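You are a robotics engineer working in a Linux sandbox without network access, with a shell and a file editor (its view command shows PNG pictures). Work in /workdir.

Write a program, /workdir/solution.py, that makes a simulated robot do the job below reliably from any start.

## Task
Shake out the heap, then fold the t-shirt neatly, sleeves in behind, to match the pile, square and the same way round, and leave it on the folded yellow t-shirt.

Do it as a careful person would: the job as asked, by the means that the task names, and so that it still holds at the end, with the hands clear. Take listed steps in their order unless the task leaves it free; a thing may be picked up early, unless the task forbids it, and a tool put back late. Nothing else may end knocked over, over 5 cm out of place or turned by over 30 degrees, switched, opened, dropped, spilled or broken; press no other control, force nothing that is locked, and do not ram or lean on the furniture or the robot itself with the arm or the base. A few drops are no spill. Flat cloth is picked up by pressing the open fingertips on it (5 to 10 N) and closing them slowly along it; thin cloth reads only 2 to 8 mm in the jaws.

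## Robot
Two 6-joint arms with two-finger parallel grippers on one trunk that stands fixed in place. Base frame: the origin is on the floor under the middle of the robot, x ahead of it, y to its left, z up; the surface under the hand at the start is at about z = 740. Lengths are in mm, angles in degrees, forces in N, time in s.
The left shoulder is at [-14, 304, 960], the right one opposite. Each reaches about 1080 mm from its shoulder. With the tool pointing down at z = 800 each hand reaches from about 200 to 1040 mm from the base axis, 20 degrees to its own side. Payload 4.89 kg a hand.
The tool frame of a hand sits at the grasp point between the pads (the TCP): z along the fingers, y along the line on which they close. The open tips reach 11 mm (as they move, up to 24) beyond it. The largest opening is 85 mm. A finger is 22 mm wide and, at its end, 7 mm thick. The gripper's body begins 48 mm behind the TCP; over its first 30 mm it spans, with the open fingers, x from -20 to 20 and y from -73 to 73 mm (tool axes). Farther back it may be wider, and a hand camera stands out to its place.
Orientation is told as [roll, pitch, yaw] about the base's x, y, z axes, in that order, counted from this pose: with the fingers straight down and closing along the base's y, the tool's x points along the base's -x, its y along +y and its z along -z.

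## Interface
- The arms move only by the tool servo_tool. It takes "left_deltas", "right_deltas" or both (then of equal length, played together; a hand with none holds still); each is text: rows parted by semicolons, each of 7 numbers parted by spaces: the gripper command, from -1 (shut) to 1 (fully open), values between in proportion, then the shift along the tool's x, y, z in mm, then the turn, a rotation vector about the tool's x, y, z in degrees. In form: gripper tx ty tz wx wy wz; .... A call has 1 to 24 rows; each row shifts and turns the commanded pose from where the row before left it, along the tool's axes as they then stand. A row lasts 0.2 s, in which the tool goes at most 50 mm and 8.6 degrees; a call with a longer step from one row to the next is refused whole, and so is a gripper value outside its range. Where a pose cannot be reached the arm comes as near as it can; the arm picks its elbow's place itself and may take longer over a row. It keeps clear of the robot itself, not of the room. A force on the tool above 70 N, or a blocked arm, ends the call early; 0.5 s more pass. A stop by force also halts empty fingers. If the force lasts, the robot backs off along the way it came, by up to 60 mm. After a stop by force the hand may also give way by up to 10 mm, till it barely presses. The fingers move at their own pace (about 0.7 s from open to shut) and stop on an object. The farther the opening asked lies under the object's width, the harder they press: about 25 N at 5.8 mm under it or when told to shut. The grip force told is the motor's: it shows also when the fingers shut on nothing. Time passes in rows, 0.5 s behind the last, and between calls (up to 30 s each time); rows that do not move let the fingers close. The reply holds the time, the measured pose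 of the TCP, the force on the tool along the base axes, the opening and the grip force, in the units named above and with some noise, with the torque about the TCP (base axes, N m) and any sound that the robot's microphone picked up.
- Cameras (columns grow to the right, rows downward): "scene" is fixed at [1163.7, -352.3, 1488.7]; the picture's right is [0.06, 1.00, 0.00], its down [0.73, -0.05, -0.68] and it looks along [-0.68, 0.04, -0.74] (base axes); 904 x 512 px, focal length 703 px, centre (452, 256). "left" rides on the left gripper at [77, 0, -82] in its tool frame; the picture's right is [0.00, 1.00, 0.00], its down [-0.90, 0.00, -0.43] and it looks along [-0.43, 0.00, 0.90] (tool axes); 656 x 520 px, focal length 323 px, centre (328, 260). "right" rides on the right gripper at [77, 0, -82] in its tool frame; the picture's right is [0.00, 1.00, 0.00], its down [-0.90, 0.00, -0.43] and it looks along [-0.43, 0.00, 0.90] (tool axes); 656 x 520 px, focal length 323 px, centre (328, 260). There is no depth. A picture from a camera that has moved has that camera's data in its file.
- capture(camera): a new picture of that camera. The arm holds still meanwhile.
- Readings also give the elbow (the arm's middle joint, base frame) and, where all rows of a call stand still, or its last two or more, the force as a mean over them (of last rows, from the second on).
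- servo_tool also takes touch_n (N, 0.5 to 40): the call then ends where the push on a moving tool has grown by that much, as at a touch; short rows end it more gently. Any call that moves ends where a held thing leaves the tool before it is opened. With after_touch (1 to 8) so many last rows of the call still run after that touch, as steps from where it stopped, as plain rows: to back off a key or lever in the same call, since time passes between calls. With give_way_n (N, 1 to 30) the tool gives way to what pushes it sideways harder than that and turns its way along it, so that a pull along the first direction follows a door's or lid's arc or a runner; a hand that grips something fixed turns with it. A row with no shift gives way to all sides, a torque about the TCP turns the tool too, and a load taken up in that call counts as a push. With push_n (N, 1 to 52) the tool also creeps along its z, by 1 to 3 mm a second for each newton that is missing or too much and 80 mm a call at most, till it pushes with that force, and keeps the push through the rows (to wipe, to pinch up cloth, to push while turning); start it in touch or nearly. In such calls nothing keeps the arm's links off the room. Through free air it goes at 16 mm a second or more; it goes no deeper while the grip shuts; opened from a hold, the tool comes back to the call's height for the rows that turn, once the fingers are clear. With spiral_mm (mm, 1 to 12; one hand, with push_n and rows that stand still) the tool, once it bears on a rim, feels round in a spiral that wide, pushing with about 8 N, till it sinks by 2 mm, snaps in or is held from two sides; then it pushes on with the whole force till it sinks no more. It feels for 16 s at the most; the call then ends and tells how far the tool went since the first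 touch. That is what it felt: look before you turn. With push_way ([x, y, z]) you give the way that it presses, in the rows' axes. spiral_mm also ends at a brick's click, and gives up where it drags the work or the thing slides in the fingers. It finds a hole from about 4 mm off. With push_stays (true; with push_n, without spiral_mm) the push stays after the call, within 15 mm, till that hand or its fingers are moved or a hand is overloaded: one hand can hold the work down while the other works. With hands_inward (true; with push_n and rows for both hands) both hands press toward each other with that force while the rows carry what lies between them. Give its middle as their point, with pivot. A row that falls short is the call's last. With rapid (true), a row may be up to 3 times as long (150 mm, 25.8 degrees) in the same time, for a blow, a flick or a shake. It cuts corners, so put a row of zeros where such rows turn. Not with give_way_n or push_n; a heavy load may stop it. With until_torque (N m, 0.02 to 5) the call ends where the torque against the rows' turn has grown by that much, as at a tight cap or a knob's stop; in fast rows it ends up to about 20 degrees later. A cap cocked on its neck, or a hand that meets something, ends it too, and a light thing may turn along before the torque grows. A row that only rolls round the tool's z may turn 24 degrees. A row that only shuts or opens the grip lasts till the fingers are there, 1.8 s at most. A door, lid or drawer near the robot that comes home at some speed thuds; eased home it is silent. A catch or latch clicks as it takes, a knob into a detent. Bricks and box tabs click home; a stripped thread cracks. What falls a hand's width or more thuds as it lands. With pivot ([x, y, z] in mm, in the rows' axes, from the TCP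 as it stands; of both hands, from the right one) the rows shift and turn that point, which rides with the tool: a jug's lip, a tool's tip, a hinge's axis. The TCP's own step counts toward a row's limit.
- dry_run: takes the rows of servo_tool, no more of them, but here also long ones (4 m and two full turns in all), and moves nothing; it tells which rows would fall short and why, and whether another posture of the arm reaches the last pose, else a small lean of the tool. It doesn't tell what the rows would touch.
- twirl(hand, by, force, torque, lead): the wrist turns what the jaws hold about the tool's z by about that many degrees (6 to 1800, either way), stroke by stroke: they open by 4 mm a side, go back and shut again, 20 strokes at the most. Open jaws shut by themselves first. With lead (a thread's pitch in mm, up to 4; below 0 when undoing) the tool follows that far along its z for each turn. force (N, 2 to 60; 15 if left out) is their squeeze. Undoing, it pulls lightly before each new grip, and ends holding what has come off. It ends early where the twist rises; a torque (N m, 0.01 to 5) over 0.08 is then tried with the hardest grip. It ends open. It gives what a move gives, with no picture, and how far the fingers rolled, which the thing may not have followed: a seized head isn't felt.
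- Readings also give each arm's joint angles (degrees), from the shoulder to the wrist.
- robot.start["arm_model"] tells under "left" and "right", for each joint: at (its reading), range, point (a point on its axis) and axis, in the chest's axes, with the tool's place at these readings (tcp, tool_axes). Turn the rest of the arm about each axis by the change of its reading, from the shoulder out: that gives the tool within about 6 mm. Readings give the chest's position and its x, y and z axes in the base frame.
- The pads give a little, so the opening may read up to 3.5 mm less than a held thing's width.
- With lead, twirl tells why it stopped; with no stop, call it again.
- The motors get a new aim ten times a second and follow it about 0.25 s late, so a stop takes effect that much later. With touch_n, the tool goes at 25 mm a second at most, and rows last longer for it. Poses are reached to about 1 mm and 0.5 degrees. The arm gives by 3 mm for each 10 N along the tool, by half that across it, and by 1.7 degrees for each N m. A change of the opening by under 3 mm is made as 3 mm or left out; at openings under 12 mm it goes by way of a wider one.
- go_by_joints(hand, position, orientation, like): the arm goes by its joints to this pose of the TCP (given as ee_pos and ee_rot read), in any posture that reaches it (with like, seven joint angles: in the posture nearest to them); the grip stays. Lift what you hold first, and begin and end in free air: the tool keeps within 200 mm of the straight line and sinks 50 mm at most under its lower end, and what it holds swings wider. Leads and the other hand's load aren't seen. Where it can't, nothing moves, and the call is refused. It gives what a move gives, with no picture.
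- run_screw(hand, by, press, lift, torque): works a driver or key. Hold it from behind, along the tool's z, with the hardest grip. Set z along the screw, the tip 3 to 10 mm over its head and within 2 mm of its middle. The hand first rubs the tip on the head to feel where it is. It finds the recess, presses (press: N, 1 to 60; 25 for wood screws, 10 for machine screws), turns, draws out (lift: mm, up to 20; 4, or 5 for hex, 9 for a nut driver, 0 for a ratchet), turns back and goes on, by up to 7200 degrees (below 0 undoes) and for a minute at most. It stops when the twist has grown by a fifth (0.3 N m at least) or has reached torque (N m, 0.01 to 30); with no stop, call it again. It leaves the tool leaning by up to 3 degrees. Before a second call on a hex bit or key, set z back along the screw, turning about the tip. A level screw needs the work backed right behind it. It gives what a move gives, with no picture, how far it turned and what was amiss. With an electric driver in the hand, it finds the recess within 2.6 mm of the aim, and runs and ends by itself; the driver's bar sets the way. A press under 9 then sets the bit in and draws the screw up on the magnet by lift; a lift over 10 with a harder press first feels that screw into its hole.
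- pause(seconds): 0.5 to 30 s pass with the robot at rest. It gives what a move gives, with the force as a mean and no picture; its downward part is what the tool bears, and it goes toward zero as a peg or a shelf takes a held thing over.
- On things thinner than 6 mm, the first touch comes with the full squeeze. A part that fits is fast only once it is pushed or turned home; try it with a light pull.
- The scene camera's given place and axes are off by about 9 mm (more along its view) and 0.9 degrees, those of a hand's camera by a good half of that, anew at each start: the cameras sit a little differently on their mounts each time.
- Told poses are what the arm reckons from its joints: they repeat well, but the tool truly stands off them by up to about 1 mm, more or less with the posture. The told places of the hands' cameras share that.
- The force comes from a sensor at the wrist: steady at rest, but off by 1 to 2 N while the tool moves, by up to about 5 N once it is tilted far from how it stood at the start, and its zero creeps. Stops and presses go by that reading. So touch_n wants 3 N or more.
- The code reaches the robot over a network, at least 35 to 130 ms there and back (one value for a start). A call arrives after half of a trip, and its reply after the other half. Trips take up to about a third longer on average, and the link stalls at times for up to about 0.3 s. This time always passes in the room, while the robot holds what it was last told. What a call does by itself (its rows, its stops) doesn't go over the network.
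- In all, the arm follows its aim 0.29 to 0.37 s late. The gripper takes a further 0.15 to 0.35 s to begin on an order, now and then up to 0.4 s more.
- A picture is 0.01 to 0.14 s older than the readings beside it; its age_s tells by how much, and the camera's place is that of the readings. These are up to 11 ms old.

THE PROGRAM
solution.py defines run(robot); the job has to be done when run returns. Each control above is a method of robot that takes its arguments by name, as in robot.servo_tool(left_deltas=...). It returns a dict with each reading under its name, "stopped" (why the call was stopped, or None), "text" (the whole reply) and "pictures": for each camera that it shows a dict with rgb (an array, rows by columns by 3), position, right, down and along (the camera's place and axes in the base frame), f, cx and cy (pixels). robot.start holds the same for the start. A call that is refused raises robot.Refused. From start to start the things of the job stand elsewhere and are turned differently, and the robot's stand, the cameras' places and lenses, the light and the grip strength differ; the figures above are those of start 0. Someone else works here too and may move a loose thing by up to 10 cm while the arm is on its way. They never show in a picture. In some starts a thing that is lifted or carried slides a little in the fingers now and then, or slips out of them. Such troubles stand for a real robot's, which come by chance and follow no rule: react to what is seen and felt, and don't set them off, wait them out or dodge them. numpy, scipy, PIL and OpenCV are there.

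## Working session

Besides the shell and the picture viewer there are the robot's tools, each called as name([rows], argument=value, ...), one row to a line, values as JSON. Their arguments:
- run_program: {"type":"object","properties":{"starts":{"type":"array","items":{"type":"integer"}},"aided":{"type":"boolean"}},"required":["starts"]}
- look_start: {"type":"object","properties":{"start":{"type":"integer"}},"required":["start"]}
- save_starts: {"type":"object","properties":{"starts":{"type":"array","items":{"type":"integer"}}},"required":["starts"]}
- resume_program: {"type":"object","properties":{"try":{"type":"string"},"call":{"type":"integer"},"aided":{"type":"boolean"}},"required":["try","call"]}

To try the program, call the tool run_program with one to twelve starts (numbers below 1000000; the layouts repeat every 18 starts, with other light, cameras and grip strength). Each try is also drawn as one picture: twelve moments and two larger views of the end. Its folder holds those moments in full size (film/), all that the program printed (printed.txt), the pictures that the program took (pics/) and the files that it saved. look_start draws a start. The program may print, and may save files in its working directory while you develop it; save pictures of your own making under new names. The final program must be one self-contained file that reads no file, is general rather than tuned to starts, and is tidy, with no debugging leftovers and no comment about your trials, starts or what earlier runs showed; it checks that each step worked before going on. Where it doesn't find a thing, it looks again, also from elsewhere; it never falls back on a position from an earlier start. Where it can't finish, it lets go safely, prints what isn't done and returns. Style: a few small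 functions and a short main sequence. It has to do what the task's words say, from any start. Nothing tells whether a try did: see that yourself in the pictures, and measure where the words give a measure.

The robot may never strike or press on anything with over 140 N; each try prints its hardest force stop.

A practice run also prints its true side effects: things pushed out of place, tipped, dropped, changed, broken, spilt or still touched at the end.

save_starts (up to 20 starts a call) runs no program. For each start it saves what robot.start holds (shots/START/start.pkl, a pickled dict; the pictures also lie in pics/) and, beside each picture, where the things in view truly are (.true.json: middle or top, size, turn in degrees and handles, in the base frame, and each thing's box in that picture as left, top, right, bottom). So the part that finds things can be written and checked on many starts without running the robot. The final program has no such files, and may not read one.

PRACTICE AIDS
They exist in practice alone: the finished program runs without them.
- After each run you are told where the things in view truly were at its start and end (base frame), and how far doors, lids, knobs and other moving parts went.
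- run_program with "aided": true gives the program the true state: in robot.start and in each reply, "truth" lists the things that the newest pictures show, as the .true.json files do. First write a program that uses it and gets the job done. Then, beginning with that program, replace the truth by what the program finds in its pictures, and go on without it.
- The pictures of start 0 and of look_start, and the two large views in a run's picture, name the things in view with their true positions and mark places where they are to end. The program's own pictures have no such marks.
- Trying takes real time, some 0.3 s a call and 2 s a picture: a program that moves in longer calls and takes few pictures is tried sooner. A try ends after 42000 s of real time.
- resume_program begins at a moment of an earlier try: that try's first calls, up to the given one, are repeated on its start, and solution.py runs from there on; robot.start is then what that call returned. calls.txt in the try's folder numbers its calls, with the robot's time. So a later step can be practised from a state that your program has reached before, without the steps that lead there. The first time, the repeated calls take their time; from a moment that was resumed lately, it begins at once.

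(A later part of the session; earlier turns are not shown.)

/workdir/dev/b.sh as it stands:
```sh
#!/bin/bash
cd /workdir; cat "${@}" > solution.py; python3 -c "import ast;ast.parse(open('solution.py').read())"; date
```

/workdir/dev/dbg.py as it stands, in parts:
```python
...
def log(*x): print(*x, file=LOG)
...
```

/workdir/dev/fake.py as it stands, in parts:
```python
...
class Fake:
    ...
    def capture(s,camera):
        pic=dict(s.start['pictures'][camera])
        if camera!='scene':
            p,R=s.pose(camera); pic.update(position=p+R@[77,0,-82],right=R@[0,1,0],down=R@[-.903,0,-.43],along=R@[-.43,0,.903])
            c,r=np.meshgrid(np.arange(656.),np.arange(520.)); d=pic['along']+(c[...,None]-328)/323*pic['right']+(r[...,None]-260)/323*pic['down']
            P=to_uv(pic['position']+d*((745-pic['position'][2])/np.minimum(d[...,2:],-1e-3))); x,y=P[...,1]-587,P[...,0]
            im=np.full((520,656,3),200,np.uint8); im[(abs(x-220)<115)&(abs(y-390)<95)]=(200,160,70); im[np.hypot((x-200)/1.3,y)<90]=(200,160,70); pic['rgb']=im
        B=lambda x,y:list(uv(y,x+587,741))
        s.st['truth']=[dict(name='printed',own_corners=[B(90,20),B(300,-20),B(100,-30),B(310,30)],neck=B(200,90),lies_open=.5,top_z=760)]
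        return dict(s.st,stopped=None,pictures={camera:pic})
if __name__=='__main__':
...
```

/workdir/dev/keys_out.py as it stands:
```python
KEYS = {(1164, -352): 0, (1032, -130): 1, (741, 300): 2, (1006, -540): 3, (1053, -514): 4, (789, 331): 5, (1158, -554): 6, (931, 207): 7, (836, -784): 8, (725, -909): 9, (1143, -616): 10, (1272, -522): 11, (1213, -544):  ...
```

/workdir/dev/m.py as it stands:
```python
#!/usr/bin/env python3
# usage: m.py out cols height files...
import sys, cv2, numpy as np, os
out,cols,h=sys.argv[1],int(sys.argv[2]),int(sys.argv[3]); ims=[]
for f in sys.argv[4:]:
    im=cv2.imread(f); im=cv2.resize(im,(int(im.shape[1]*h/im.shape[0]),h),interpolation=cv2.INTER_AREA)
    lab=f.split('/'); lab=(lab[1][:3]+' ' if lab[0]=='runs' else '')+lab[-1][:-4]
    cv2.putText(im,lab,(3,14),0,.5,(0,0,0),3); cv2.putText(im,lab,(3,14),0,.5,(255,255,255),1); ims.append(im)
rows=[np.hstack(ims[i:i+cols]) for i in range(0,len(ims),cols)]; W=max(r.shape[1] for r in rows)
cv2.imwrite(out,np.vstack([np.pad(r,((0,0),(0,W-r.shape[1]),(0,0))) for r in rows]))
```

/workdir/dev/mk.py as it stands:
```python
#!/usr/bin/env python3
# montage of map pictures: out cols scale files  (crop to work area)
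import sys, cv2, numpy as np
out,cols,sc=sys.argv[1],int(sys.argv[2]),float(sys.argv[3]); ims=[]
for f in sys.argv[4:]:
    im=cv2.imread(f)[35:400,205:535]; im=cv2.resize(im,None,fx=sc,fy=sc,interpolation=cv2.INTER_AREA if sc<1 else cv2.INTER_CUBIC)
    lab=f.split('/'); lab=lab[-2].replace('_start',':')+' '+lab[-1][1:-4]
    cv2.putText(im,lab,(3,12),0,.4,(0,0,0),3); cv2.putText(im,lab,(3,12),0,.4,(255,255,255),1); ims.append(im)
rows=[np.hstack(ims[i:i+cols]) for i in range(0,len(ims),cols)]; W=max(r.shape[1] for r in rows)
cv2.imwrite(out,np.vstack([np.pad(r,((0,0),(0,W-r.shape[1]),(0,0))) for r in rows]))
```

run_program(starts=[0,1,2,3,4,5,6,7,8,9,10,11], aided=true)

```text
start 0: the program crashed; ended at 2 s after 2 calls; force stops 0; side effects: none; picture: runs/009_start0/film.png
truly, at the start (base frame, mm): yellow pile top [809.0, -281.0, 791.0], turned -128.0 degrees; yellow printed t-shirt middle [572.0, -533.0, 770.0], its own corners (two of the hem, then the upper outer ends) [[627.0, -577.0, 742.0], [584.0, -543.0, 741.0], [618.0, -435.0, 741.0], [561.0, -629.0, 741.0]], the middle of its top edge [529.0, -453.0, 744.0], 20% lying open; folded yellow t-shirt middle [802.0, -282.0, 780.0], turned -127.0 degrees
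truly, at the end (base frame, mm): yellow pile top [809.0, -281.0, 791.0], turned -128.0 degrees; yellow printed t-shirt middle [572.0, -533.0, 770.0], its own corners (two of the hem, then the upper outer ends) [[627.0, -577.0, 742.0], [584.0, -543.0, 741.0], [618.0, -435.0, 741.0], [561.0, -629.0, 741.0]], the middle of its top edge [529.0, -453.0, 744.0], 20% lying open; folded yellow t-shirt middle [802.0, -282.0, 780.0], turned -127.0 degrees; folded yellow t-shirt middle [817.0, -283.0, 759.0], turned -130.0 degrees; stock board middle [809.0, -281.0, 744.0], turned -128.0 degrees
Traceback (most recent call last):
  File "solution.py", line 425, in run
    view = overview(a, (270, 120), 520); keep(a, view, 'survey')
  File "solution.py", line 305, in overview
    return a.look("right")
           ~~~~~~^^^^^^^^^
  File "solution.py", line 101, in look
    reply = self.robot.capture(camera=camera)
  File "solution.py", line 287, in call
    s.t = r['clock']; return r
          ~^^^^^^^^^
KeyError: 'clock'

start 1: the program crashed; ended at 3 s after 2 calls; force stops 0; side effects: none; picture: runs/009_start1/film.png
truly, at the start (base frame, mm): yellow pile top [831.0, -301.0, 791.0], turned -126.0 degrees; yellow printed t-shirt middle [572.0, -533.0, 770.0], its own corners (two of the hem, then the upper outer ends) [[627.0, -577.0, 742.0], [584.0, -543.0, 741.0], [618.0, -435.0, 741.0], [561.0, -629.0, 741.0]], the middle of its top edge [529.0, -453.0, 744.0], 20% lying open
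truly, at the end (base frame, mm): yellow pile top [831.0, -301.0, 791.0], turned -126.0 degrees; yellow printed t-shirt middle [572.0, -533.0, 770.0], its own corners (two of the hem, then the upper outer ends) [[627.0, -577.0, 742.0], [584.0, -543.0, 741.0], [618.0, -435.0, 741.0], [561.0, -629.0, 741.0]], the middle of its top edge [529.0, -453.0, 744.0], 20% lying open; folded yellow t-shirt middle [824.0, -302.0, 780.0], turned -125.0 degrees
Traceback (most recent call last):
  File "solution.py", line 425, in run
    view = overview(a, (270, 120), 520); keep(a, view, 'survey')
  File "solution.py", line 305, in overview
    return a.look("right")
           ~~~~~~^^^^^^^^^
  File "solution.py", line 101, in look
    reply = self.robot.capture(camera=camera)
  File "solution.py", line 287, in call
    s.t = r['clock']; return r
          ~^^^^^^^^^
KeyError: 'clock'

start 2: the program crashed; ended at 3 s after 2 calls; force stops 0; side effects: none; picture: runs/009_start2/film.png
truly, at the start (base frame, mm): yellow pile top [853.0, -306.0, 791.0], turned -132.0 degrees; yellow printed t-shirt middle [602.0, -528.0, 770.0], its own corners (two of the hem, then the upper outer ends) [[546.0, -483.0, 742.0], [590.0, -518.0, 741.0], [556.0, -625.0, 741.0], [613.0, -432.0, 741.0]], the middle of its top edge [644.0, -608.0, 744.0], 20% lying open
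truly, at the end (base frame, mm): yellow pile top [853.0, -306.0, 791.0], turned -132.0 degrees; yellow printed t-shirt middle [602.0, -528.0, 770.0], its own corners (two of the hem, then the upper outer ends) [[546.0, -483.0, 742.0], [590.0, -518.0, 741.0], [556.0, -625.0, 741.0], [613.0, -432.0, 741.0]], the middle of its top edge [644.0, -608.0, 744.0], 20% lying open
Traceback (most recent call last):
  File "solution.py", line 425, in run
    view = overview(a, (270, 120), 520); keep(a, view, 'survey')
  File "solution.py", line 305, in overview
    return a.look("right")
           ~~~~~~^^^^^^^^^
  File "solution.py", line 101, in look
    reply = self.robot.capture(camera=camera)
  File "solution.py", line 287, in call
    s.t = r['clock']; return r
          ~^^^^^^^^^
KeyError: 'clock'

start 3: the program crashed; ended at 2 s after 2 calls; force stops 0; side effects: none; picture: runs/009_start3/film.png
truly, at the start (base frame, mm): yellow pile top [831.0, -298.0, 791.0], turned -147.0 degrees; yellow printed t-shirt middle [572.0, -533.0, 770.0], its own corners (two of the hem, then the upper outer ends) [[627.0, -577.0, 742.0], [584.0, -543.0, 741.0], [618.0, -435.0, 741.0], [561.0, -629.0, 741.0]], the middle of its top edge [529.0, -453.0, 744.0], 20% lying open
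truly, at the end (base frame, mm): yellow pile top [831.0, -298.0, 791.0], turned -147.0 degrees; yellow printed t-shirt middle [572.0, -533.0, 770.0], its own corners (two of the hem, then the upper outer ends) [[627.0, -577.0, 742.0], [584.0, -543.0, 741.0], [618.0, -435.0, 741.0], [561.0, -629.0, 741.0]], the middle of its top edge [529.0, -453.0, 744.0], 20% lying open; folded yellow t-shirt middle [825.0, -296.0, 780.0], turned -146.0 degrees
Traceback (most recent call last):
  File "solution.py", line 425, in run
    view = overview(a, (270, 120), 520); keep(a, view, 'survey')
  File "solution.py", line 305, in overview
    return a.look("right")
           ~~~~~~^^^^^^^^^
  File "solution.py", line 101, in look
    reply = self.robot.capture(camera=camera)
  File "solution.py", line 287, in call
    s.t = r['clock']; return r
          ~^^^^^^^^^
KeyError: 'clock'

start 4: the program crashed; ended at 2 s after 2 calls; force stops 0; side effects: none; picture: runs/009_start4/film.png
truly, at the start (base frame, mm): yellow pile top [811.0, -295.0, 791.0], turned -128.0 degrees; yellow printed t-shirt middle [602.0, -528.0, 770.0], its own corners (two of the hem, then the upper outer ends) [[546.0, -483.0, 742.0], [590.0, -518.0, 741.0], [556.0, -625.0, 741.0], [613.0, -432.0, 741.0]], the middle of its top edge [644.0, -608.0, 744.0], 20% lying open
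truly, at the end (base frame, mm): yellow pile top [811.0, -295.0, 791.0], turned -128.0 degrees; yellow printed t-shirt middle [602.0, -528.0, 770.0], its own corners (two of the hem, then the upper outer ends) [[546.0, -483.0, 742.0], [590.0, -518.0, 741.0], [556.0, -625.0, 741.0], [613.0, -432.0, 741.0]], the middle of its top edge [644.0, -608.0, 744.0], 20% lying open; folded yellow t-shirt middle [804.0, -295.0, 780.0], turned -127.0 degrees; folded yellow t-shirt middle [819.0, -296.0, 759.0], turned -130.0 degrees; stock board middle [811.0, -295.0, 744.0], turned -128.0 degrees
Traceback (most recent call last):
  File "solution.py", line 425, in run
    view = overview(a, (270, 120), 520); keep(a, view, 'survey')
  File "solution.py", line 305, in overview
    return a.look("right")
           ~~~~~~^^^^^^^^^
  File "solution.py", line 101, in look
    reply = self.robot.capture(camera=camera)
  File "solution.py", line 287, in call
    s.t = r['clock']; return r
          ~^^^^^^^^^
KeyError: 'clock'

start 5: the program crashed; ended at 2 s after 2 calls; force stops 0; side effects: none; picture: runs/009_start5/film.png
truly, at the start (base frame, mm): yellow pile top [834.0, -291.0, 791.0], turned -115.0 degrees; yellow printed t-shirt middle [572.0, -533.0, 770.0], its own corners (two of the hem, then the upper outer ends) [[627.0, -577.0, 742.0], [584.0, -543.0, 741.0], [618.0, -435.0, 741.0], [561.0, -629.0, 741.0]], the middle of its top edge [529.0, -453.0, 744.0], 20% lying open
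truly, at the end (base frame, mm): yellow pile top [834.0, -291.0, 791.0], turned -115.0 degrees; yellow printed t-shirt middle [572.0, -533.0, 770.0], its own corners (two of the hem, then the upper outer ends) [[627.0, -577.0, 742.0], [584.0, -543.0, 741.0], [618.0, -435.0, 741.0], [561.0, -629.0, 741.0]], the middle of its top edge [529.0, -453.0, 744.0], 20% lying open; folded yellow t-shirt middle [828.0, -293.0, 780.0], turned -114.0 degrees
Traceback (most recent call last):
  File "solution.py", line 425, in run
    view = overview(a, (270, 120), 520); keep(a, view, 'survey')
  File "solution.py", line 305, in overview
    return a.look("right")
           ~~~~~~^^^^^^^^^
  File "solution.py", line 101, in look
    reply = self.robot.capture(camera=camera)
  File "solution.py", line 287, in call
    s.t = r['clock']; return r
          ~^^^^^^^^^
KeyError: 'clock'

start 6: the program crashed; ended at 2 s after 2 calls; force stops 0; side effects: none; picture: runs/009_start6/film.png
truly, at the start (base frame, mm): yellow pile top [870.0, -299.0, 791.0], turned -159.0 degrees; yellow printed t-shirt middle [572.0, -533.0, 770.0], its own corners (two of the hem, then the upper outer ends) [[627.0, -577.0, 742.0], [584.0, -543.0, 741.0], [618.0, -435.0, 741.0], [561.0, -629.0, 741.0]], the middle of its top edge [529.0, -453.0, 744.0], 20% lying open
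truly, at the end (base frame, mm): yellow pile top [870.0, -299.0, 791.0], turned -159.0 degrees; yellow printed t-shirt middle [572.0, -533.0, 770.0], its own corners (two of the hem, then the upper outer ends) [[627.0, -577.0, 742.0], [584.0, -543.0, 741.0], [618.0, -435.0, 741.0], [561.0, -629.0, 741.0]], the middle of its top edge [529.0, -453.0, 744.0], 20% lying open
Traceback (most recent call last):
  File "solution.py", line 425, in run
    view = overview(a, (270, 120), 520); keep(a, view, 'survey')
  File "solution.py", line 305, in overview
    return a.look("right")
           ~~~~~~^^^^^^^^^
  File "solution.py", line 101, in look
    reply = self.robot.capture(camera=camera)
  File "solution.py", line 287, in call
    s.t = r['clock']; return r
          ~^^^^^^^^^
KeyError: 'clock'

start 7: the program crashed; ended at 2 s after 2 calls; force stops 0; side effects: none; picture: runs/009_start7/film.png
truly, at the start (base frame, mm): yellow pile top [842.0, -306.0, 791.0], turned -152.0 degrees; yellow printed t-shirt middle [572.0, -533.0, 770.0], its own corners (two of the hem, then the upper outer ends) [[627.0, -577.0, 742.0], [584.0, -543.0, 741.0], [618.0, -436.0, 741.0], [561.0, -629.0, 741.0]], the middle of its top edge [529.0, -453.0, 744.0], 20% lying open
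truly, at the end (base frame, mm): yellow pile top [842.0, -306.0, 791.0], turned -152.0 degrees; yellow printed t-shirt middle [572.0, -533.0, 770.0], its own corners (two of the hem, then the upper outer ends) [[627.0, -577.0, 742.0], [584.0, -543.0, 741.0], [618.0, -436.0, 741.0], [561.0, -629.0, 741.0]], the middle of its top edge [529.0, -453.0, 744.0], 20% lying open; folded yellow t-shirt middle [835.0, -303.0, 780.0], turned -151.0 degrees
Traceback (most recent call last):
  File "solution.py", line 425, in run
    view = overview(a, (270, 120), 520); keep(a, view, 'survey')
  File "solution.py", line 305, in overview
    return a.look("right")
           ~~~~~~^^^^^^^^^
  File "solution.py", line 101, in look
    reply = self.robot.capture(camera=camera)
  File "solution.py", line 287, in call
    s.t = r['clock']; return r
          ~^^^^^^^^^
KeyError: 'clock'

start 8: the program crashed; ended at 2 s after 2 calls; force stops 0; side effects: none; picture: runs/009_start8/film.png
truly, at the start (base frame, mm): yellow pile top [824.0, -273.0, 791.0], turned -143.0 degrees; yellow printed t-shirt middle [572.0, -533.0, 770.0], its own corners (two of the hem, then the upper outer ends) [[627.0, -577.0, 742.0], [584.0, -543.0, 741.0], [618.0, -435.0, 741.0], [561.0, -629.0, 741.0]], the middle of its top edge [529.0, -453.0, 744.0], 20% lying open
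truly, at the end (base frame, mm): yellow pile top [824.0, -273.0, 791.0], turned -143.0 degrees; yellow printed t-shirt middle [572.0, -533.0, 770.0], its own corners (two of the hem, then the upper outer ends) [[627.0, -577.0, 742.0], [584.0, -543.0, 741.0], [618.0, -435.0, 741.0], [561.0, -629.0, 741.0]], the middle of its top edge [529.0, -453.0, 744.0], 20% lying open; folded yellow t-shirt middle [817.0, -271.0, 780.0], turned -141.0 degrees; folded yellow t-shirt middle [822.0, -281.0, 759.0], turned -144.0 degrees
Traceback (most recent call last):
  File "solution.py", line 425, in run
    view = overview(a, (270, 120), 520); keep(a, view, 'survey')
  File "solution.py", line 305, in overview
    return a.look("right")
           ~~~~~~^^^^^^^^^
  File "solution.py", line 101, in look
    reply = self.robot.capture(camera=camera)
  File "solution.py", line 287, in call
    s.t = r['clock']; return r
          ~^^^^^^^^^
KeyError: 'clock'

start 9: the program crashed; ended at 2 s after 2 calls; force stops 0; side effects: none; picture: runs/009_start9/film.png
truly, at the start (base frame, mm): yellow pile top [835.0, -258.0, 791.0], turned -141.0 degrees; yellow printed t-shirt middle [572.0, -533.0, 770.0], its own corners (two of the hem, then the upper outer ends) [[627.0, -577.0, 742.0], [584.0, -543.0, 741.0], [618.0, -435.0, 741.0], [561.0, -629.0, 741.0]], the middle of its top edge [529.0, -453.0, 744.0], 20% lying open
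truly, at the end (base frame, mm): yellow pile top [835.0, -258.0, 791.0], turned -141.0 degrees; yellow printed t-shirt middle [572.0, -533.0, 770.0], its own corners (two of the hem, then the upper outer ends) [[627.0, -577.0, 742.0], [584.0, -543.0, 741.0], [618.0, -435.0, 741.0], [561.0, -629.0, 741.0]], the middle of its top edge [529.0, -453.0, 744.0], 20% lying open; folded yellow t-shirt middle [828.0, -257.0, 780.0], turned -139.0 degrees
Traceback (most recent call last):
  File "solution.py", line 425, in run
    view = overview(a, (270, 120), 520); keep(a, view, 'survey')
  File "solution.py", line 305, in overview
    return a.look("right")
           ~~~~~~^^^^^^^^^
  File "solution.py", line 101, in look
    reply = self.robot.capture(camera=camera)
  File "solution.py", line 287, in call
    s.t = r['clock']; return r
          ~^^^^^^^^^
KeyError: 'clock'

start 10: the program crashed; ended at 2 s after 2 calls; force stops 0; side effects: none; picture: runs/009_start10/film.png
truly, at the start (base frame, mm): yellow pile top [836.0, -278.0, 791.0], turned -122.0 degrees; yellow printed t-shirt middle [572.0, -533.0, 770.0], its own corners (two of the hem, then the upper outer ends) [[627.0, -577.0, 742.0], [584.0, -543.0, 741.0], [618.0, -435.0, 741.0], [561.0, -629.0, 741.0]], the middle of its top edge [529.0, -453.0, 744.0], 20% lying open
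truly, at the end (base frame, mm): yellow pile top [836.0, -278.0, 791.0], turned -122.0 degrees; yellow printed t-shirt middle [572.0, -533.0, 770.0], its own corners (two of the hem, then the upper outer ends) [[627.0, -577.0, 742.0], [584.0, -543.0, 741.0], [618.0, -435.0, 741.0], [561.0, -629.0, 741.0]], the middle of its top edge [529.0, -453.0, 744.0], 20% lying open; folded yellow t-shirt middle [830.0, -279.0, 780.0], turned -121.0 degrees
Traceback (most recent call last):
  File "solution.py", line 425, in run
    view = overview(a, (270, 120), 520); keep(a, view, 'survey')
  File "solution.py", line 305, in overview
    return a.look("right")
           ~~~~~~^^^^^^^^^
  File "solution.py", line 101, in look
    reply = self.robot.capture(camera=camera)
  File "solution.py", line 287, in call
    s.t = r['clock']; return r
          ~^^^^^^^^^
KeyError: 'clock'

start 11: the program crashed; ended at 2 s after 2 calls; force stops 0; side effects: none; picture: runs/009_start11/film.png
truly, at the start (base frame, mm): yellow pile top [856.0, -297.0, 791.0], turned -130.0 degrees; yellow printed t-shirt middle [602.0, -528.0, 770.0], its own corners (two of the hem, then the upper outer ends) [[546.0, -483.0, 742.0], [590.0, -518.0, 741.0], [556.0, -625.0, 741.0], [613.0, -432.0, 741.0]], the middle of its top edge [644.0, -608.0, 744.0], 20% lying open
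truly, at the end (base frame, mm): yellow pile top [856.0, -297.0, 791.0], turned -130.0 degrees; yellow printed t-shirt middle [602.0, -528.0, 770.0], its own corners (two of the hem, then the upper outer ends) [[546.0, -483.0, 742.0], [590.0, -518.0, 741.0], [556.0, -625.0, 741.0], [613.0, -432.0, 741.0]], the middle of its top edge [644.0, -608.0, 744.0], 20% lying open
Traceback (most recent call last):
  File "solution.py", line 425, in run
    view = overview(a, (270, 120), 520); keep(a, view, 'survey')
  File "solution.py", line 305, in overview
    return a.look("right")
           ~~~~~~^^^^^^^^^
  File "solution.py", line 101, in look
    reply = self.robot.capture(camera=camera)
  File "solution.py", line 287, in call
    s.t = r['clock']; return r
          ~^^^^^^^^^
KeyError: 'clock'
```

```bash
cd /workdir; python3 - <<'E'
s=open('dev/dbg.py').read()
s=s.replace("s.t = r['clock']; return r","s.t = r.get('clock', s.t); return r")
open('dev/dbg.py','w').write(s)
s=open('dev/fake.py').read()
s=s.replace("return dict(s.st,stopped=None,pictures={camera:pic})","return dict(truth=s.st['truth'],text='',stopped=None,pictures={camera:pic})")
open('dev/fake.py','w').write(s)
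E
cat > dev/guard.py <<'E'


_run = run
def run(robot):
    import traceback
    try:
        _run(robot)
    except Exception as e:
        log(traceback.format_exc()); print('EXC', repr(e)[:150])
E
dev/b.sh dev/core.py dev/keys_out.py dev/dbg.py dev/p2.py dev/guard.py; python3 dev/fake.py 0 1 3
```

```text
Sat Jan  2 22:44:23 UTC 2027
```

run_program(starts=[0,1,2,3,4,5,6,7,8,9,10,11], aided=true)

```text
start 0: the program ran to its end; ended at 169 s after 79 calls; force stops 0; side effects: none; picture: runs/010_start0/film.png
truly, at the start (base frame, mm): yellow pile top [809.0, -281.0, 791.0], turned -128.0 degrees; yellow printed t-shirt middle [572.0, -533.0, 770.0], its own corners (two of the hem, then the upper outer ends) [[627.0, -577.0, 742.0], [584.0, -543.0, 741.0], [618.0, -435.0, 741.0], [561.0, -629.0, 741.0]], the middle of its top edge [529.0, -453.0, 744.0], 20% lying open; folded yellow t-shirt middle [802.0, -282.0, 780.0], turned -127.0 degrees
truly, at the end (base frame, mm): yellow pile top [809.0, -281.0, 791.0], turned -128.0 degrees; yellow printed t-shirt middle [578.0, -629.0, 747.0], its own corners (two of the hem, then the upper outer ends) [[648.0, -466.0, 757.0], [815.0, -668.0, 758.0], [545.0, -815.0, 767.0], [366.0, -488.0, 750.0]], the middle of its top edge [452.0, -708.0, 749.0], 75% lying open; folded yellow t-shirt middle [802.0, -282.0, 780.0], turned -127.0 degrees; folded yellow t-shirt middle [817.0, -283.0, 759.0], turned -130.0 degrees; stock board middle [809.0, -281.0, 744.0], turned -128.0 degrees

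start 1: the program ran to its end; ended at 154 s after 80 calls; force stops 0; side effects: none; picture: runs/010_start1/film.png
truly, at the start (base frame, mm): yellow pile top [831.0, -301.0, 791.0], turned -126.0 degrees; yellow printed t-shirt middle [572.0, -533.0, 770.0], its own corners (two of the hem, then the upper outer ends) [[627.0, -577.0, 742.0], [584.0, -543.0, 741.0], [618.0, -435.0, 741.0], [561.0, -629.0, 741.0]], the middle of its top edge [529.0, -453.0, 744.0], 20% lying open
truly, at the end (base frame, mm): yellow pile top [831.0, -301.0, 791.0], turned -126.0 degrees; yellow printed t-shirt middle [449.0, -668.0, 751.0], its own corners (two of the hem, then the upper outer ends) [[405.0, -580.0, 746.0], [553.0, -830.0, 751.0], [640.0, -719.0, 746.0], [360.0, -554.0, 746.0]], the middle of its top edge [529.0, -526.0, 742.0], 52% lying open; folded yellow t-shirt middle [824.0, -302.0, 780.0], turned -125.0 degrees

start 2: the program ran to its end; ended at 165 s after 71 calls; force stops 0; side effects: none; picture: runs/010_start2/film.png
truly, at the start (base frame, mm): yellow pile top [853.0, -306.0, 791.0], turned -132.0 degrees; yellow printed t-shirt middle [602.0, -528.0, 770.0], its own corners (two of the hem, then the upper outer ends) [[546.0, -483.0, 742.0], [590.0, -518.0, 741.0], [556.0, -625.0, 741.0], [613.0, -432.0, 741.0]], the middle of its top edge [644.0, -608.0, 744.0], 20% lying open
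truly, at the end (base frame, mm): yellow pile top [853.0, -306.0, 791.0], turned -132.0 degrees; yellow printed t-shirt middle [544.0, -529.0, 753.0], its own corners (two of the hem, then the upper outer ends) [[623.0, -400.0, 769.0], [677.0, -477.0, 769.0], [403.0, -542.0, 766.0], [383.0, -533.0, 750.0]], the middle of its top edge [466.0, -621.0, 741.0], 38% lying open

start 3: the program ran to its end; ended at 130 s after 69 calls; force stops 0; side effects: none; picture: runs/010_start3/film.png
truly, at the start (base frame, mm): yellow pile top [831.0, -298.0, 791.0], turned -147.0 degrees; yellow printed t-shirt middle [572.0, -533.0, 770.0], its own corners (two of the hem, then the upper outer ends) [[627.0, -577.0, 742.0], [584.0, -543.0, 741.0], [618.0, -435.0, 741.0], [561.0, -629.0, 741.0]], the middle of its top edge [529.0, -453.0, 744.0], 20% lying open
truly, at the end (base frame, mm): yellow pile top [831.0, -298.0, 791.0], turned -147.0 degrees; yellow printed t-shirt middle [599.0, -531.0, 749.0], its own corners (two of the hem, then the upper outer ends) [[457.0, -729.0, 742.0], [435.0, -555.0, 742.0], [528.0, -360.0, 753.0], [676.0, -637.0, 756.0]], the middle of its top edge [671.0, -532.0, 746.0], 66% lying open; folded yellow t-shirt middle [825.0, -296.0, 780.0], turned -146.0 degrees

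start 4: the program ran to its end; ended at 136 s after 72 calls; force stops 0; side effects: none; picture: runs/010_start4/film.png
truly, at the start (base frame, mm): yellow pile top [811.0, -295.0, 791.0], turned -128.0 degrees; yellow printed t-shirt middle [602.0, -528.0, 770.0], its own corners (two of the hem, then the upper outer ends) [[546.0, -483.0, 742.0], [590.0, -518.0, 741.0], [556.0, -625.0, 741.0], [613.0, -432.0, 741.0]], the middle of its top edge [644.0, -608.0, 744.0], 20% lying open
truly, at the end (base frame, mm): yellow pile top [811.0, -295.0, 791.0], turned -128.0 degrees; yellow printed t-shirt middle [565.0, -584.0, 753.0], its own corners (two of the hem, then the upper outer ends) [[629.0, -379.0, 743.0], [584.0, -542.0, 743.0], [466.0, -619.0, 744.0], [377.0, -589.0, 752.0]], the middle of its top edge [476.0, -696.0, 746.0], 44% lying open; folded yellow t-shirt middle [804.0, -295.0, 780.0], turned -127.0 degrees; folded yellow t-shirt middle [819.0, -296.0, 759.0], turned -130.0 degrees; stock board middle [811.0, -295.0, 744.0], turned -128.0 degrees

start 5: the program ran to its end; ended at 122 s after 55 calls; force stops 0; side effects: none; picture: runs/010_start5/film.png
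truly, at the start (base frame, mm): yellow pile top [834.0, -291.0, 791.0], turned -115.0 degrees; yellow printed t-shirt middle [572.0, -533.0, 770.0], its own corners (two of the hem, then the upper outer ends) [[627.0, -577.0, 742.0], [584.0, -543.0, 741.0], [618.0, -435.0, 741.0], [561.0, -629.0, 741.0]], the middle of its top edge [529.0, -453.0, 744.0], 20% lying open
truly, at the end (base frame, mm): yellow pile top [834.0, -291.0, 791.0], turned -115.0 degrees; yellow printed t-shirt middle [504.0, -599.0, 750.0], its own corners (two of the hem, then the upper outer ends) [[685.0, -650.0, 742.0], [492.0, -698.0, 742.0], [274.0, -571.0, 747.0], [676.0, -447.0, 747.0]], the middle of its top edge [423.0, -484.0, 743.0], 61% lying open; folded yellow t-shirt middle [828.0, -293.0, 780.0], turned -114.0 degrees

start 6: the program ran to its end; ended at 92 s after 47 calls; force stops 0; side effects: none; picture: runs/010_start6/film.png
truly, at the start (base frame, mm): yellow pile top [870.0, -299.0, 791.0], turned -159.0 degrees; yellow printed t-shirt middle [572.0, -533.0, 770.0], its own corners (two of the hem, then the upper outer ends) [[627.0, -577.0, 742.0], [584.0, -543.0, 741.0], [618.0, -435.0, 741.0], [561.0, -629.0, 741.0]], the middle of its top edge [529.0, -453.0, 744.0], 20% lying open
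truly, at the end (base frame, mm): yellow pile top [870.0, -299.0, 791.0], turned -159.0 degrees; yellow printed t-shirt middle [705.0, -561.0, 755.0], its own corners (two of the hem, then the upper outer ends) [[689.0, -564.0, 742.0], [567.0, -430.0, 750.0], [540.0, -421.0, 750.0], [883.0, -691.0, 745.0]], the middle of its top edge [660.0, -629.0, 742.0], 34% lying open

start 7: the program ran to its end; ended at 131 s after 69 calls; force stops 0; side effects: none; picture: runs/010_start7/film.png
truly, at the start (base frame, mm): yellow pile top [842.0, -306.0, 791.0], turned -152.0 degrees; yellow printed t-shirt middle [572.0, -533.0, 770.0], its own corners (two of the hem, then the upper outer ends) [[627.0, -577.0, 742.0], [584.0, -543.0, 741.0], [618.0, -436.0, 741.0], [561.0, -629.0, 741.0]], the middle of its top edge [529.0, -453.0, 744.0], 20% lying open
truly, at the end (base frame, mm): yellow pile top [842.0, -306.0, 791.0], turned -152.0 degrees; yellow printed t-shirt middle [526.0, -615.0, 745.0], its own corners (two of the hem, then the upper outer ends) [[292.0, -595.0, 742.0], [437.0, -376.0, 748.0], [634.0, -546.0, 741.0], [454.0, -823.0, 771.0]], the middle of its top edge [675.0, -715.0, 755.0], 82% lying open; folded yellow t-shirt middle [835.0, -303.0, 780.0], turned -151.0 degrees

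start 8: the program ran to its end; ended at 119 s after 62 calls; force stops 0; side effects: none; picture: runs/010_start8/film.png
truly, at the start (base frame, mm): yellow pile top [824.0, -273.0, 791.0], turned -143.0 degrees; yellow printed t-shirt middle [572.0, -533.0, 770.0], its own corners (two of the hem, then the upper outer ends) [[627.0, -577.0, 742.0], [584.0, -543.0, 741.0], [618.0, -435.0, 741.0], [561.0, -629.0, 741.0]], the middle of its top edge [529.0, -453.0, 744.0], 20% lying open
truly, at the end (base frame, mm): yellow pile top [824.0, -273.0, 791.0], turned -143.0 degrees; yellow printed t-shirt middle [507.0, -566.0, 749.0], its own corners (two of the hem, then the upper outer ends) [[739.0, -539.0, 742.0], [644.0, -408.0, 742.0], [414.0, -630.0, 741.0], [494.0, -700.0, 741.0]], the middle of its top edge [330.0, -648.0, 742.0], 65% lying open; folded yellow t-shirt middle [817.0, -271.0, 780.0], turned -141.0 degrees; folded yellow t-shirt middle [822.0, -281.0, 759.0], turned -144.0 degrees

start 9: the program ran to its end; ended at 126 s after 62 calls; force stops 0; side effects: none; picture: runs/010_start9/film.png
truly, at the start (base frame, mm): yellow pile top [835.0, -258.0, 791.0], turned -141.0 degrees; yellow printed t-shirt middle [572.0, -533.0, 770.0], its own corners (two of the hem, then the upper outer ends) [[627.0, -577.0, 742.0], [584.0, -543.0, 741.0], [618.0, -435.0, 741.0], [561.0, -629.0, 741.0]], the middle of its top edge [529.0, -453.0, 744.0], 20% lying open
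truly, at the end (base frame, mm): yellow pile top [835.0, -258.0, 791.0], turned -141.0 degrees; yellow printed t-shirt middle [646.0, -563.0, 756.0], its own corners (two of the hem, then the upper outer ends) [[555.0, -464.0, 764.0], [567.0, -373.0, 742.0], [520.0, -662.0, 741.0], [698.0, -673.0, 749.0]], the middle of its top edge [706.0, -556.0, 770.0], 35% lying open; folded yellow t-shirt middle [828.0, -257.0, 780.0], turned -139.0 degrees

start 10: the program ran to its end; ended at 106 s after 62 calls; force stops 0; side effects: none; picture: runs/010_start10/film.png
truly, at the start (base frame, mm): yellow pile top [836.0, -278.0, 791.0], turned -122.0 degrees; yellow printed t-shirt middle [572.0, -533.0, 770.0], its own corners (two of the hem, then the upper outer ends) [[627.0, -577.0, 742.0], [584.0, -543.0, 741.0], [618.0, -435.0, 741.0], [561.0, -629.0, 741.0]], the middle of its top edge [529.0, -453.0, 744.0], 20% lying open
truly, at the end (base frame, mm): yellow pile top [836.0, -278.0, 791.0], turned -122.0 degrees; yellow printed t-shirt middle [715.0, -544.0, 756.0], its own corners (two of the hem, then the upper outer ends) [[743.0, -575.0, 765.0], [598.0, -413.0, 756.0], [620.0, -404.0, 755.0], [673.0, -724.0, 741.0]], the middle of its top edge [759.0, -592.0, 777.0], 26% lying open; folded yellow t-shirt middle [830.0, -279.0, 780.0], turned -121.0 degrees

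start 11: the program ran to its end; ended at 134 s after 57 calls; force stops 0; side effects: none; picture: runs/010_start11/film.png
truly, at the start (base frame, mm): yellow pile top [856.0, -297.0, 791.0], turned -130.0 degrees; yellow printed t-shirt middle [602.0, -528.0, 770.0], its own corners (two of the hem, then the upper outer ends) [[546.0, -483.0, 742.0], [590.0, -518.0, 741.0], [556.0, -625.0, 741.0], [613.0, -432.0, 741.0]], the middle of its top edge [644.0, -608.0, 744.0], 20% lying open
truly, at the end (base frame, mm): yellow pile top [856.0, -297.0, 791.0], turned -130.0 degrees; yellow printed t-shirt middle [585.0, -439.0, 753.0], its own corners (two of the hem, then the upper outer ends) [[429.0, -362.0, 712.0], [553.0, -368.0, 745.0], [786.0, -561.0, 747.0], [557.0, -299.0, 745.0]], the middle of its top edge [696.0, -469.0, 742.0], 32% lying open; folded yellow t-shirt middle [849.0, -298.0, 780.0], turned -129.0 degrees; folded yellow t-shirt middle [863.0, -300.0, 759.0], turned -132.0 degrees; stock board middle [856.0, -297.0, 744.0], turned -130.0 degrees
```

```bash
cd /workdir; python3 dev/mk.py dev/m0.png 6 0.9 runs/010_start*/k*_diag.png; for i in 0 1 2 3 4 5 6 7 8 9 10 11; do echo "== $i: $(grep -E '^tail|^taut|^(diag|tee|flat|dragged)|FAILED' runs/010_start$i/log.txt | awk '/^tail/{for(i=1;i<=NF;i++) if($i=="long") printf "T%d ", $(i+1); next} /^taut/{printf "taut%s ", $2; next} {printf "%s ", $1}')"; done; grep -h '   #' runs/010_start*/log.txt | sed 's/[0-9][0-9.]*/N/g' | cut -c1-200 | sort | uniq -c | sort -rn | head -20
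```

```text
== 0: T330 T363 taut484 diag dragged taut354 tee dragged taut308 flat 
== 1: T329 T267 T353 taut428 diag dragged taut121 flat taut266 flat2 
== 2: T288 T332 taut404 diag taut61 tee dragged taut104 flat 
== 3: T377 taut493 diag dragged taut265 flat dragged taut220 flat2 
== 4: T337 T374 taut439 diag dragged taut351 tee taut145 flat 
== 5: T399 taut499 diag taut244 flat taut202 flat2 
== 6: T375 taut432 diag dragged dragged dragged 
== 7: T350 taut423 diag dragged taut265 flat dragged taut266 flat2 
== 8: T354 taut402 diag taut421 tee dragged taut174 flat 
== 9: T378 taut420 diag taut264 flat dragged taut265 flat2 
== 10: T372 taut445 diag dragged taut402 tee taut218 flat 
== 11: T273 T390 taut487 diag dragged dragged dragged 
     71    #N servo_tool rows N took N STOP stopped in row N (right hand): the force on the tool changed by as much as was asked; the commanded pose now lies on the row's line, as far along as the tool got st
     55    #N servo_tool rows N took N   
     36    #N servo_tool rows N took N STOP stopped in row N (left hand): the force on the tool changed by as much as was asked; the commanded pose now lies on the row's line, as far along as the tool got sto
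     19    #N servo_tool rows N took N   left hand out of reach, approached as far as the arm can: row N (row N: the arm would meet the other arm; short by N mm and N degrees)
     13    #N servo_tool rows N took N   stops so far: N
     10    #N servo_tool rows N took N   left hand out of reach, approached as far as the arm can: row N (row N: the arm would meet the other arm; short by N mm and N degrees) / right hand out of reach, appro
      7    #N DRY left hand would fall short: row N (row N: the arm would meet the other arm; short by N mm and N degrees; another posture of the arm reaches the last pose)
      6    #N servo_tool rows N took N   right hand out of reach, approached as far as the arm can: row N (row N: joint N at its end (N is at the shoulder); short by N mm and N degrees)
      5    #N DRY left hand would fall short: row N, N (row N: the arm would meet the other arm; short by N mm and N degrees; another posture of the arm reaches the last pose)
      4 taut N       #N t=N wall=N | l [ N -N N] F[ N  N -N] wN | r [N -N N] F[-N  N -N] wN
      4    #N servo_tool rows N took N   right hand out of reach, approached as far as the arm can: row N (row N: the arm would meet the other arm; short by N mm and N degrees)
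      3 laid           #N t=N wall=N | l [N N  N] F[ N -N  N] wN | r [N N  N] F[-N -N  N] wN
      3    #N servo_tool rows N took N STOP stopped in row N (left hand): the force on the tool changed by as much as was asked (hand on the other arm); the commanded pose now lies on the row's line, as far a
      3    #N DRY right hand would fall short: row N, N, N, N (row N: joint N at its end (N is at the shoulder); short by N mm and N degrees; another posture of the arm reaches the last pose)
      2 trailed        #N t=N wall=N | l [ N  N N] F[-N -N  N] wN | r [N -N  N] F[-N -N  N] wN
      2 trailed        #N t=N wall=N | l [ N  N N] F[ N  N -N] wN | r [N -N  N] F[-N  N  N] wN
      2 touch          #N t=N wall=N | l [-N  N  N] F[-N  N -N] wN | r [N -N  N] F[-N  N  N] wN
      2 touch          #N t=N wall=N | l [-N  N  N] F[ N  N -N] wN | r [N -N  N] F[ N -N  N] wN
      2 taut N       #N t=N wall=N | l [ N N N] F[ N  N -N] wN | r [N N N] F[-N -N  N] wN
      2 taut N       #N t=N wall=N | l [ N N N] F[ N  N -N] wN | r [N N N] F[-N  N -N] wN
```

View /workdir/dev/m0.png

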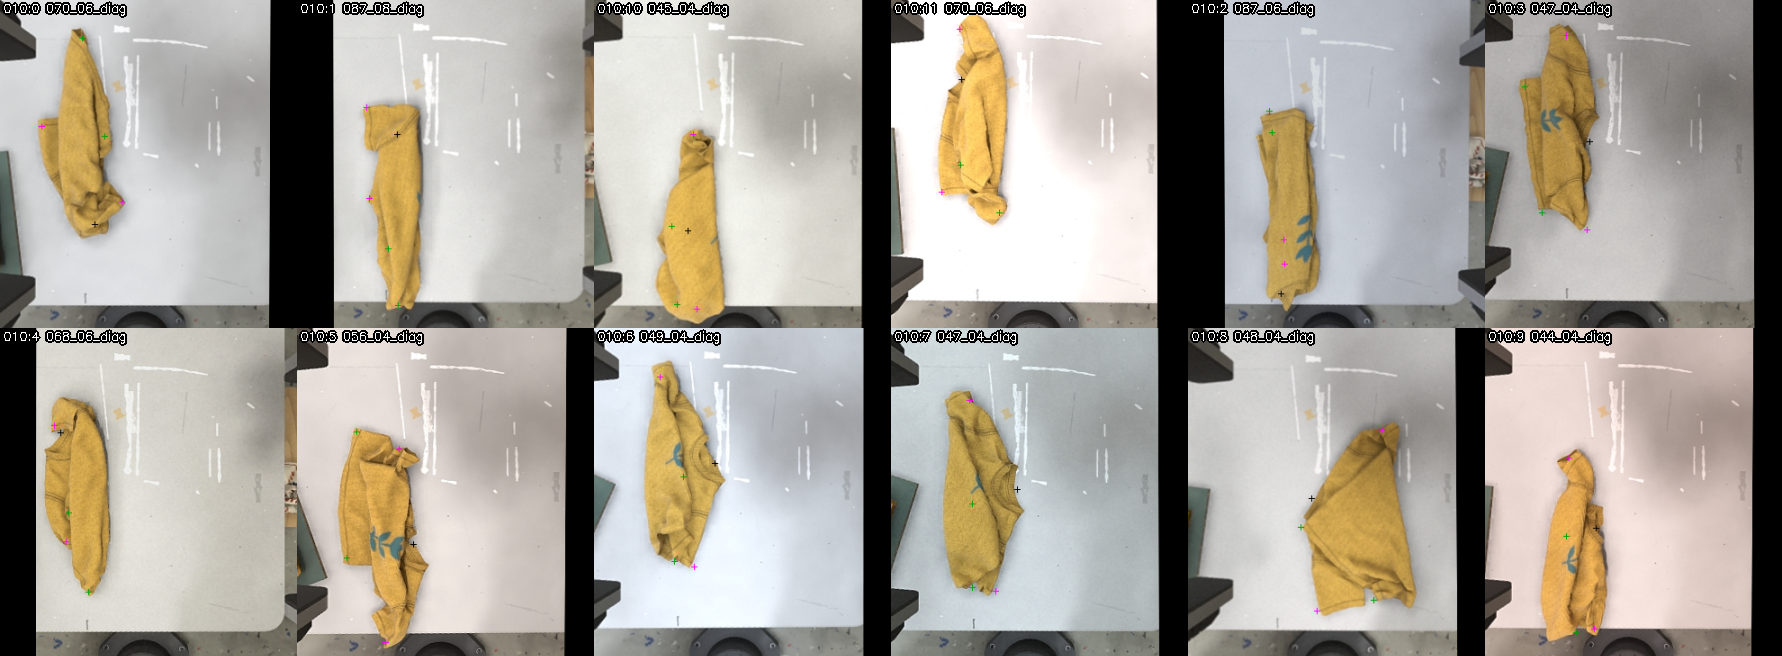

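```bash
cd /workdir; short(){ grep -v "the force on the tool changed by as much as was asked;" $1 | sed 's/out of reach, approached as far as the arm can/OOR/g; s/the arm would meet the other arm/MEET/g; s/servo_tool //; s/  */ /g' | cut -c1-${2:-200}; }; short runs/010_start3/log.txt | grep -v TRUE | sed -n 1,60p
```

```text
lane 3
pick #4 t=4.4 wall=5 | l [-130. 199. 260.] F[-0.6 -0.2 -0.1] w85.0 | r [200. 62. 331.] F[ 0.1 -0.1 0.4] w85.0
touch #6 t=9.0 wall=46 | l [-130. 200. 260.] F[-0.5 -0.1 -0.4] w85.0 | r [281. -37. 24.] F[-0.2 -0.6 2.1] w45.6
 #7 rows 2 took 3.0 
pinched #7 t=12.0 wall=108 | l [-130. 200. 260.] F[-0.7 -0.1 -0.3] w85.0 | r [281. -37. 26.] F[-1.5 -0.4 5.6] w3.9
trailed #10 t=19.7 wall=253 | l [ 68. 91. 170.] F[-0.1 -0. 0.2] w85.0 | r [400. -62. 90.] F[-0.4 0.3 -0.3] w3.9
tail [ 62. 106.] long 377.72268388618596 tilt 20.0 inward -37.387050101418325
touch #12 t=23.0 wall=301 | l [ 66. 104. 23.] F[ 0.1 -0.5 1.7] w45.2 | r [401. -62. 89.] F[-0.4 0.3 -0.4] w3.9
 #13 rows 2 took 6.7 
pinched #13 t=29.7 wall=396 | l [ 65. 103. 26.] F[ 0.3 -0.3 4.2] w3.5 | r [400. -62. 89.] F[-0.5 0.5 -0.5] w3.9
taut 493 #16 t=38.8 wall=516 | l [ 32. 160. 329.] F[ 2.3 0.1 -0.5] w3.5 | r [528. 203. 329.] F[-3.3 0.1 -1.4] w3.5
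 #18 DRY left hand would fall short: row 1, 2 (row 1: MEET; short by 12.0 mm and 0.0 degrees; another posture of the arm reaches the last pose)
 #19 rows 10 took 1.4 left hand OOR: row 3 (row 3: MEET; short by 39.0 mm and 1.0 degrees)
laid #19 t=42.0 wall=559 | l [ 34. 88. 243.] F[ 1.3 -0.4 -0.4] w3.5 | r [527. 105. 215.] F[-2.2 0.2 -0.7] w3.5
 #21 rows 2 took 1.2 left hand OOR: row 2 (row 2: MEET; short by 12.0 mm and 0.0 degrees) / right hand OOR: row 2 (row 2: MEET; short by 5.0 mm and 0.0 degrees)
diag #23 t=47.7 wall=581 | l [-130. 200. 260.] F[-0.8 -0.1 0. ] w84.6 | r [321. 12. 481.] F[ 0.5 0.2 -0.4] w85.0
touch #25 t=52.5 wall=615 | l [-130. 200. 260.] F[-0.7 -0.3 0.1] w84.6 | r [241. 92. 30.] F[0.1 0. 3.2] w45.6
pinched #26 t=54.9 wall=668 | l [-130. 200. 260.] F[-0.4 -0.4 0.3] w84.6 | r [241. 92. 32.] F[-0.6 -0.8 6.5] w9.0
dragged #30 t=60.2 wall=750 | l [-130. 200. 260.] F[-0.6 -0. -0.2] w84.6 | r [ 319. -110. 480.] F[-0.5 0.1 0. ] w85.0
touch #34 t=65.9 wall=807 | l [108. 74. 31.] F[ 0.1 -0.1 1.1] w45.2 | r [337. 57. 28.] F[0.3 0. 2.8] w45.6
 #35 rows 2 took 3.4 
pinched #35 t=69.3 wall=886 | l [108. 73. 31.] F[-0.7 -0.8 2.3] w5.1 | r [337. 57. 30.] F[-0.6 -0.6 7.1] w3.5
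taut 265 #38 t=75.7 wall=1001 | l [ 93. -13. 440.] F[0.4 0.1 0.1] w5.1 | r [357. -70. 439.] F[-1.1 -0. 0.2] w3.1
laid #41 t=80.4 wall=1083 | l [134. 166. 38.] F[-0.3 -0.7 1. ] w4.7 | r [394. 110. 38.] F[-0.9 -0.6 0.4] w3.1
flat #45 t=85.4 wall=1121 | l [-131. 199. 260.] F[-0.2 -0.2 0.2] w85.0 | r [321. 11. 480.] F[ 0.4 -0.1 -0.2] w85.0
touch #47 t=89.2 wall=1155 | l [-130. 199. 260.] F[-0.3 -0.6 0. ] w85.0 | r [240. 160. 25.] F[0.1 0.1 2.6] w45.2
pinched #48 t=92.0 wall=1198 | l [-131. 199. 261.] F[-0.7 -0.3 -0.1] w85.0 | r [240. 160. 27.] F[-0.4 -0.4 6.5] w6.6
dragged #52 t=97.5 wall=1256 | l [-130. 199. 260.] F[-0.9 -0.2 -0.3] w85.0 | r [318. 12. 479.] F[-0.4 -0. -0.1] w84.6
touch #56 t=103.1 wall=1298 | l [102. 141. 26.] F[-0.1 -0. 1.2] w45.2 | r [251. 150. 24.] F[-0.7 0.1 2.4] w45.2
 #57 rows 2 took 6.6 
pinched #57 t=109.7 wall=1412 | l [102. 141. 29.] F[-0.3 -0.8 3.6] w6.2 | r [251. 150. 27.] F[ 0.9 -0.1 6.3] w5.9
taut 220 #60 t=117.4 wall=1539 | l [ 94. -14. 438.] F[ 2.3 -0.3 0. ] w5.9 | r [314. -62. 438.] F[-2.2 0.6 -0.7] w5.1
laid #63 t=122.8 wall=1610 | l [136. 166. 39.] F[ 2.1 -1.6 0.4] w5.1 | r [348. 119. 37.] F[-3.2 0.2 0.8] w5.1
 #64 rows 1 took 2.7 
flat2 #67 t=128.9 wall=1642 | l [-130. 200. 260.] F[-0.4 -0.2 -0.5] w84.6 | r [ 319. -112. 480.] F[-0.5 0.4 -0.3] w85.0
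```

```bash
cd /workdir; python3 dev/mk.py dev/m0.png 7 0.8 $(ls runs/010_start*/k*_{tee,flat,flat2}.png | sort -V); python3 dev/m.py dev/m1.png 4 250 $(for i in 0 1 2 3 4 5 6 7 8 9 10 11; do ls runs/010_start$i/pics/*_scene.png | sed -n 2p; done)
```

```text
(no output)
```

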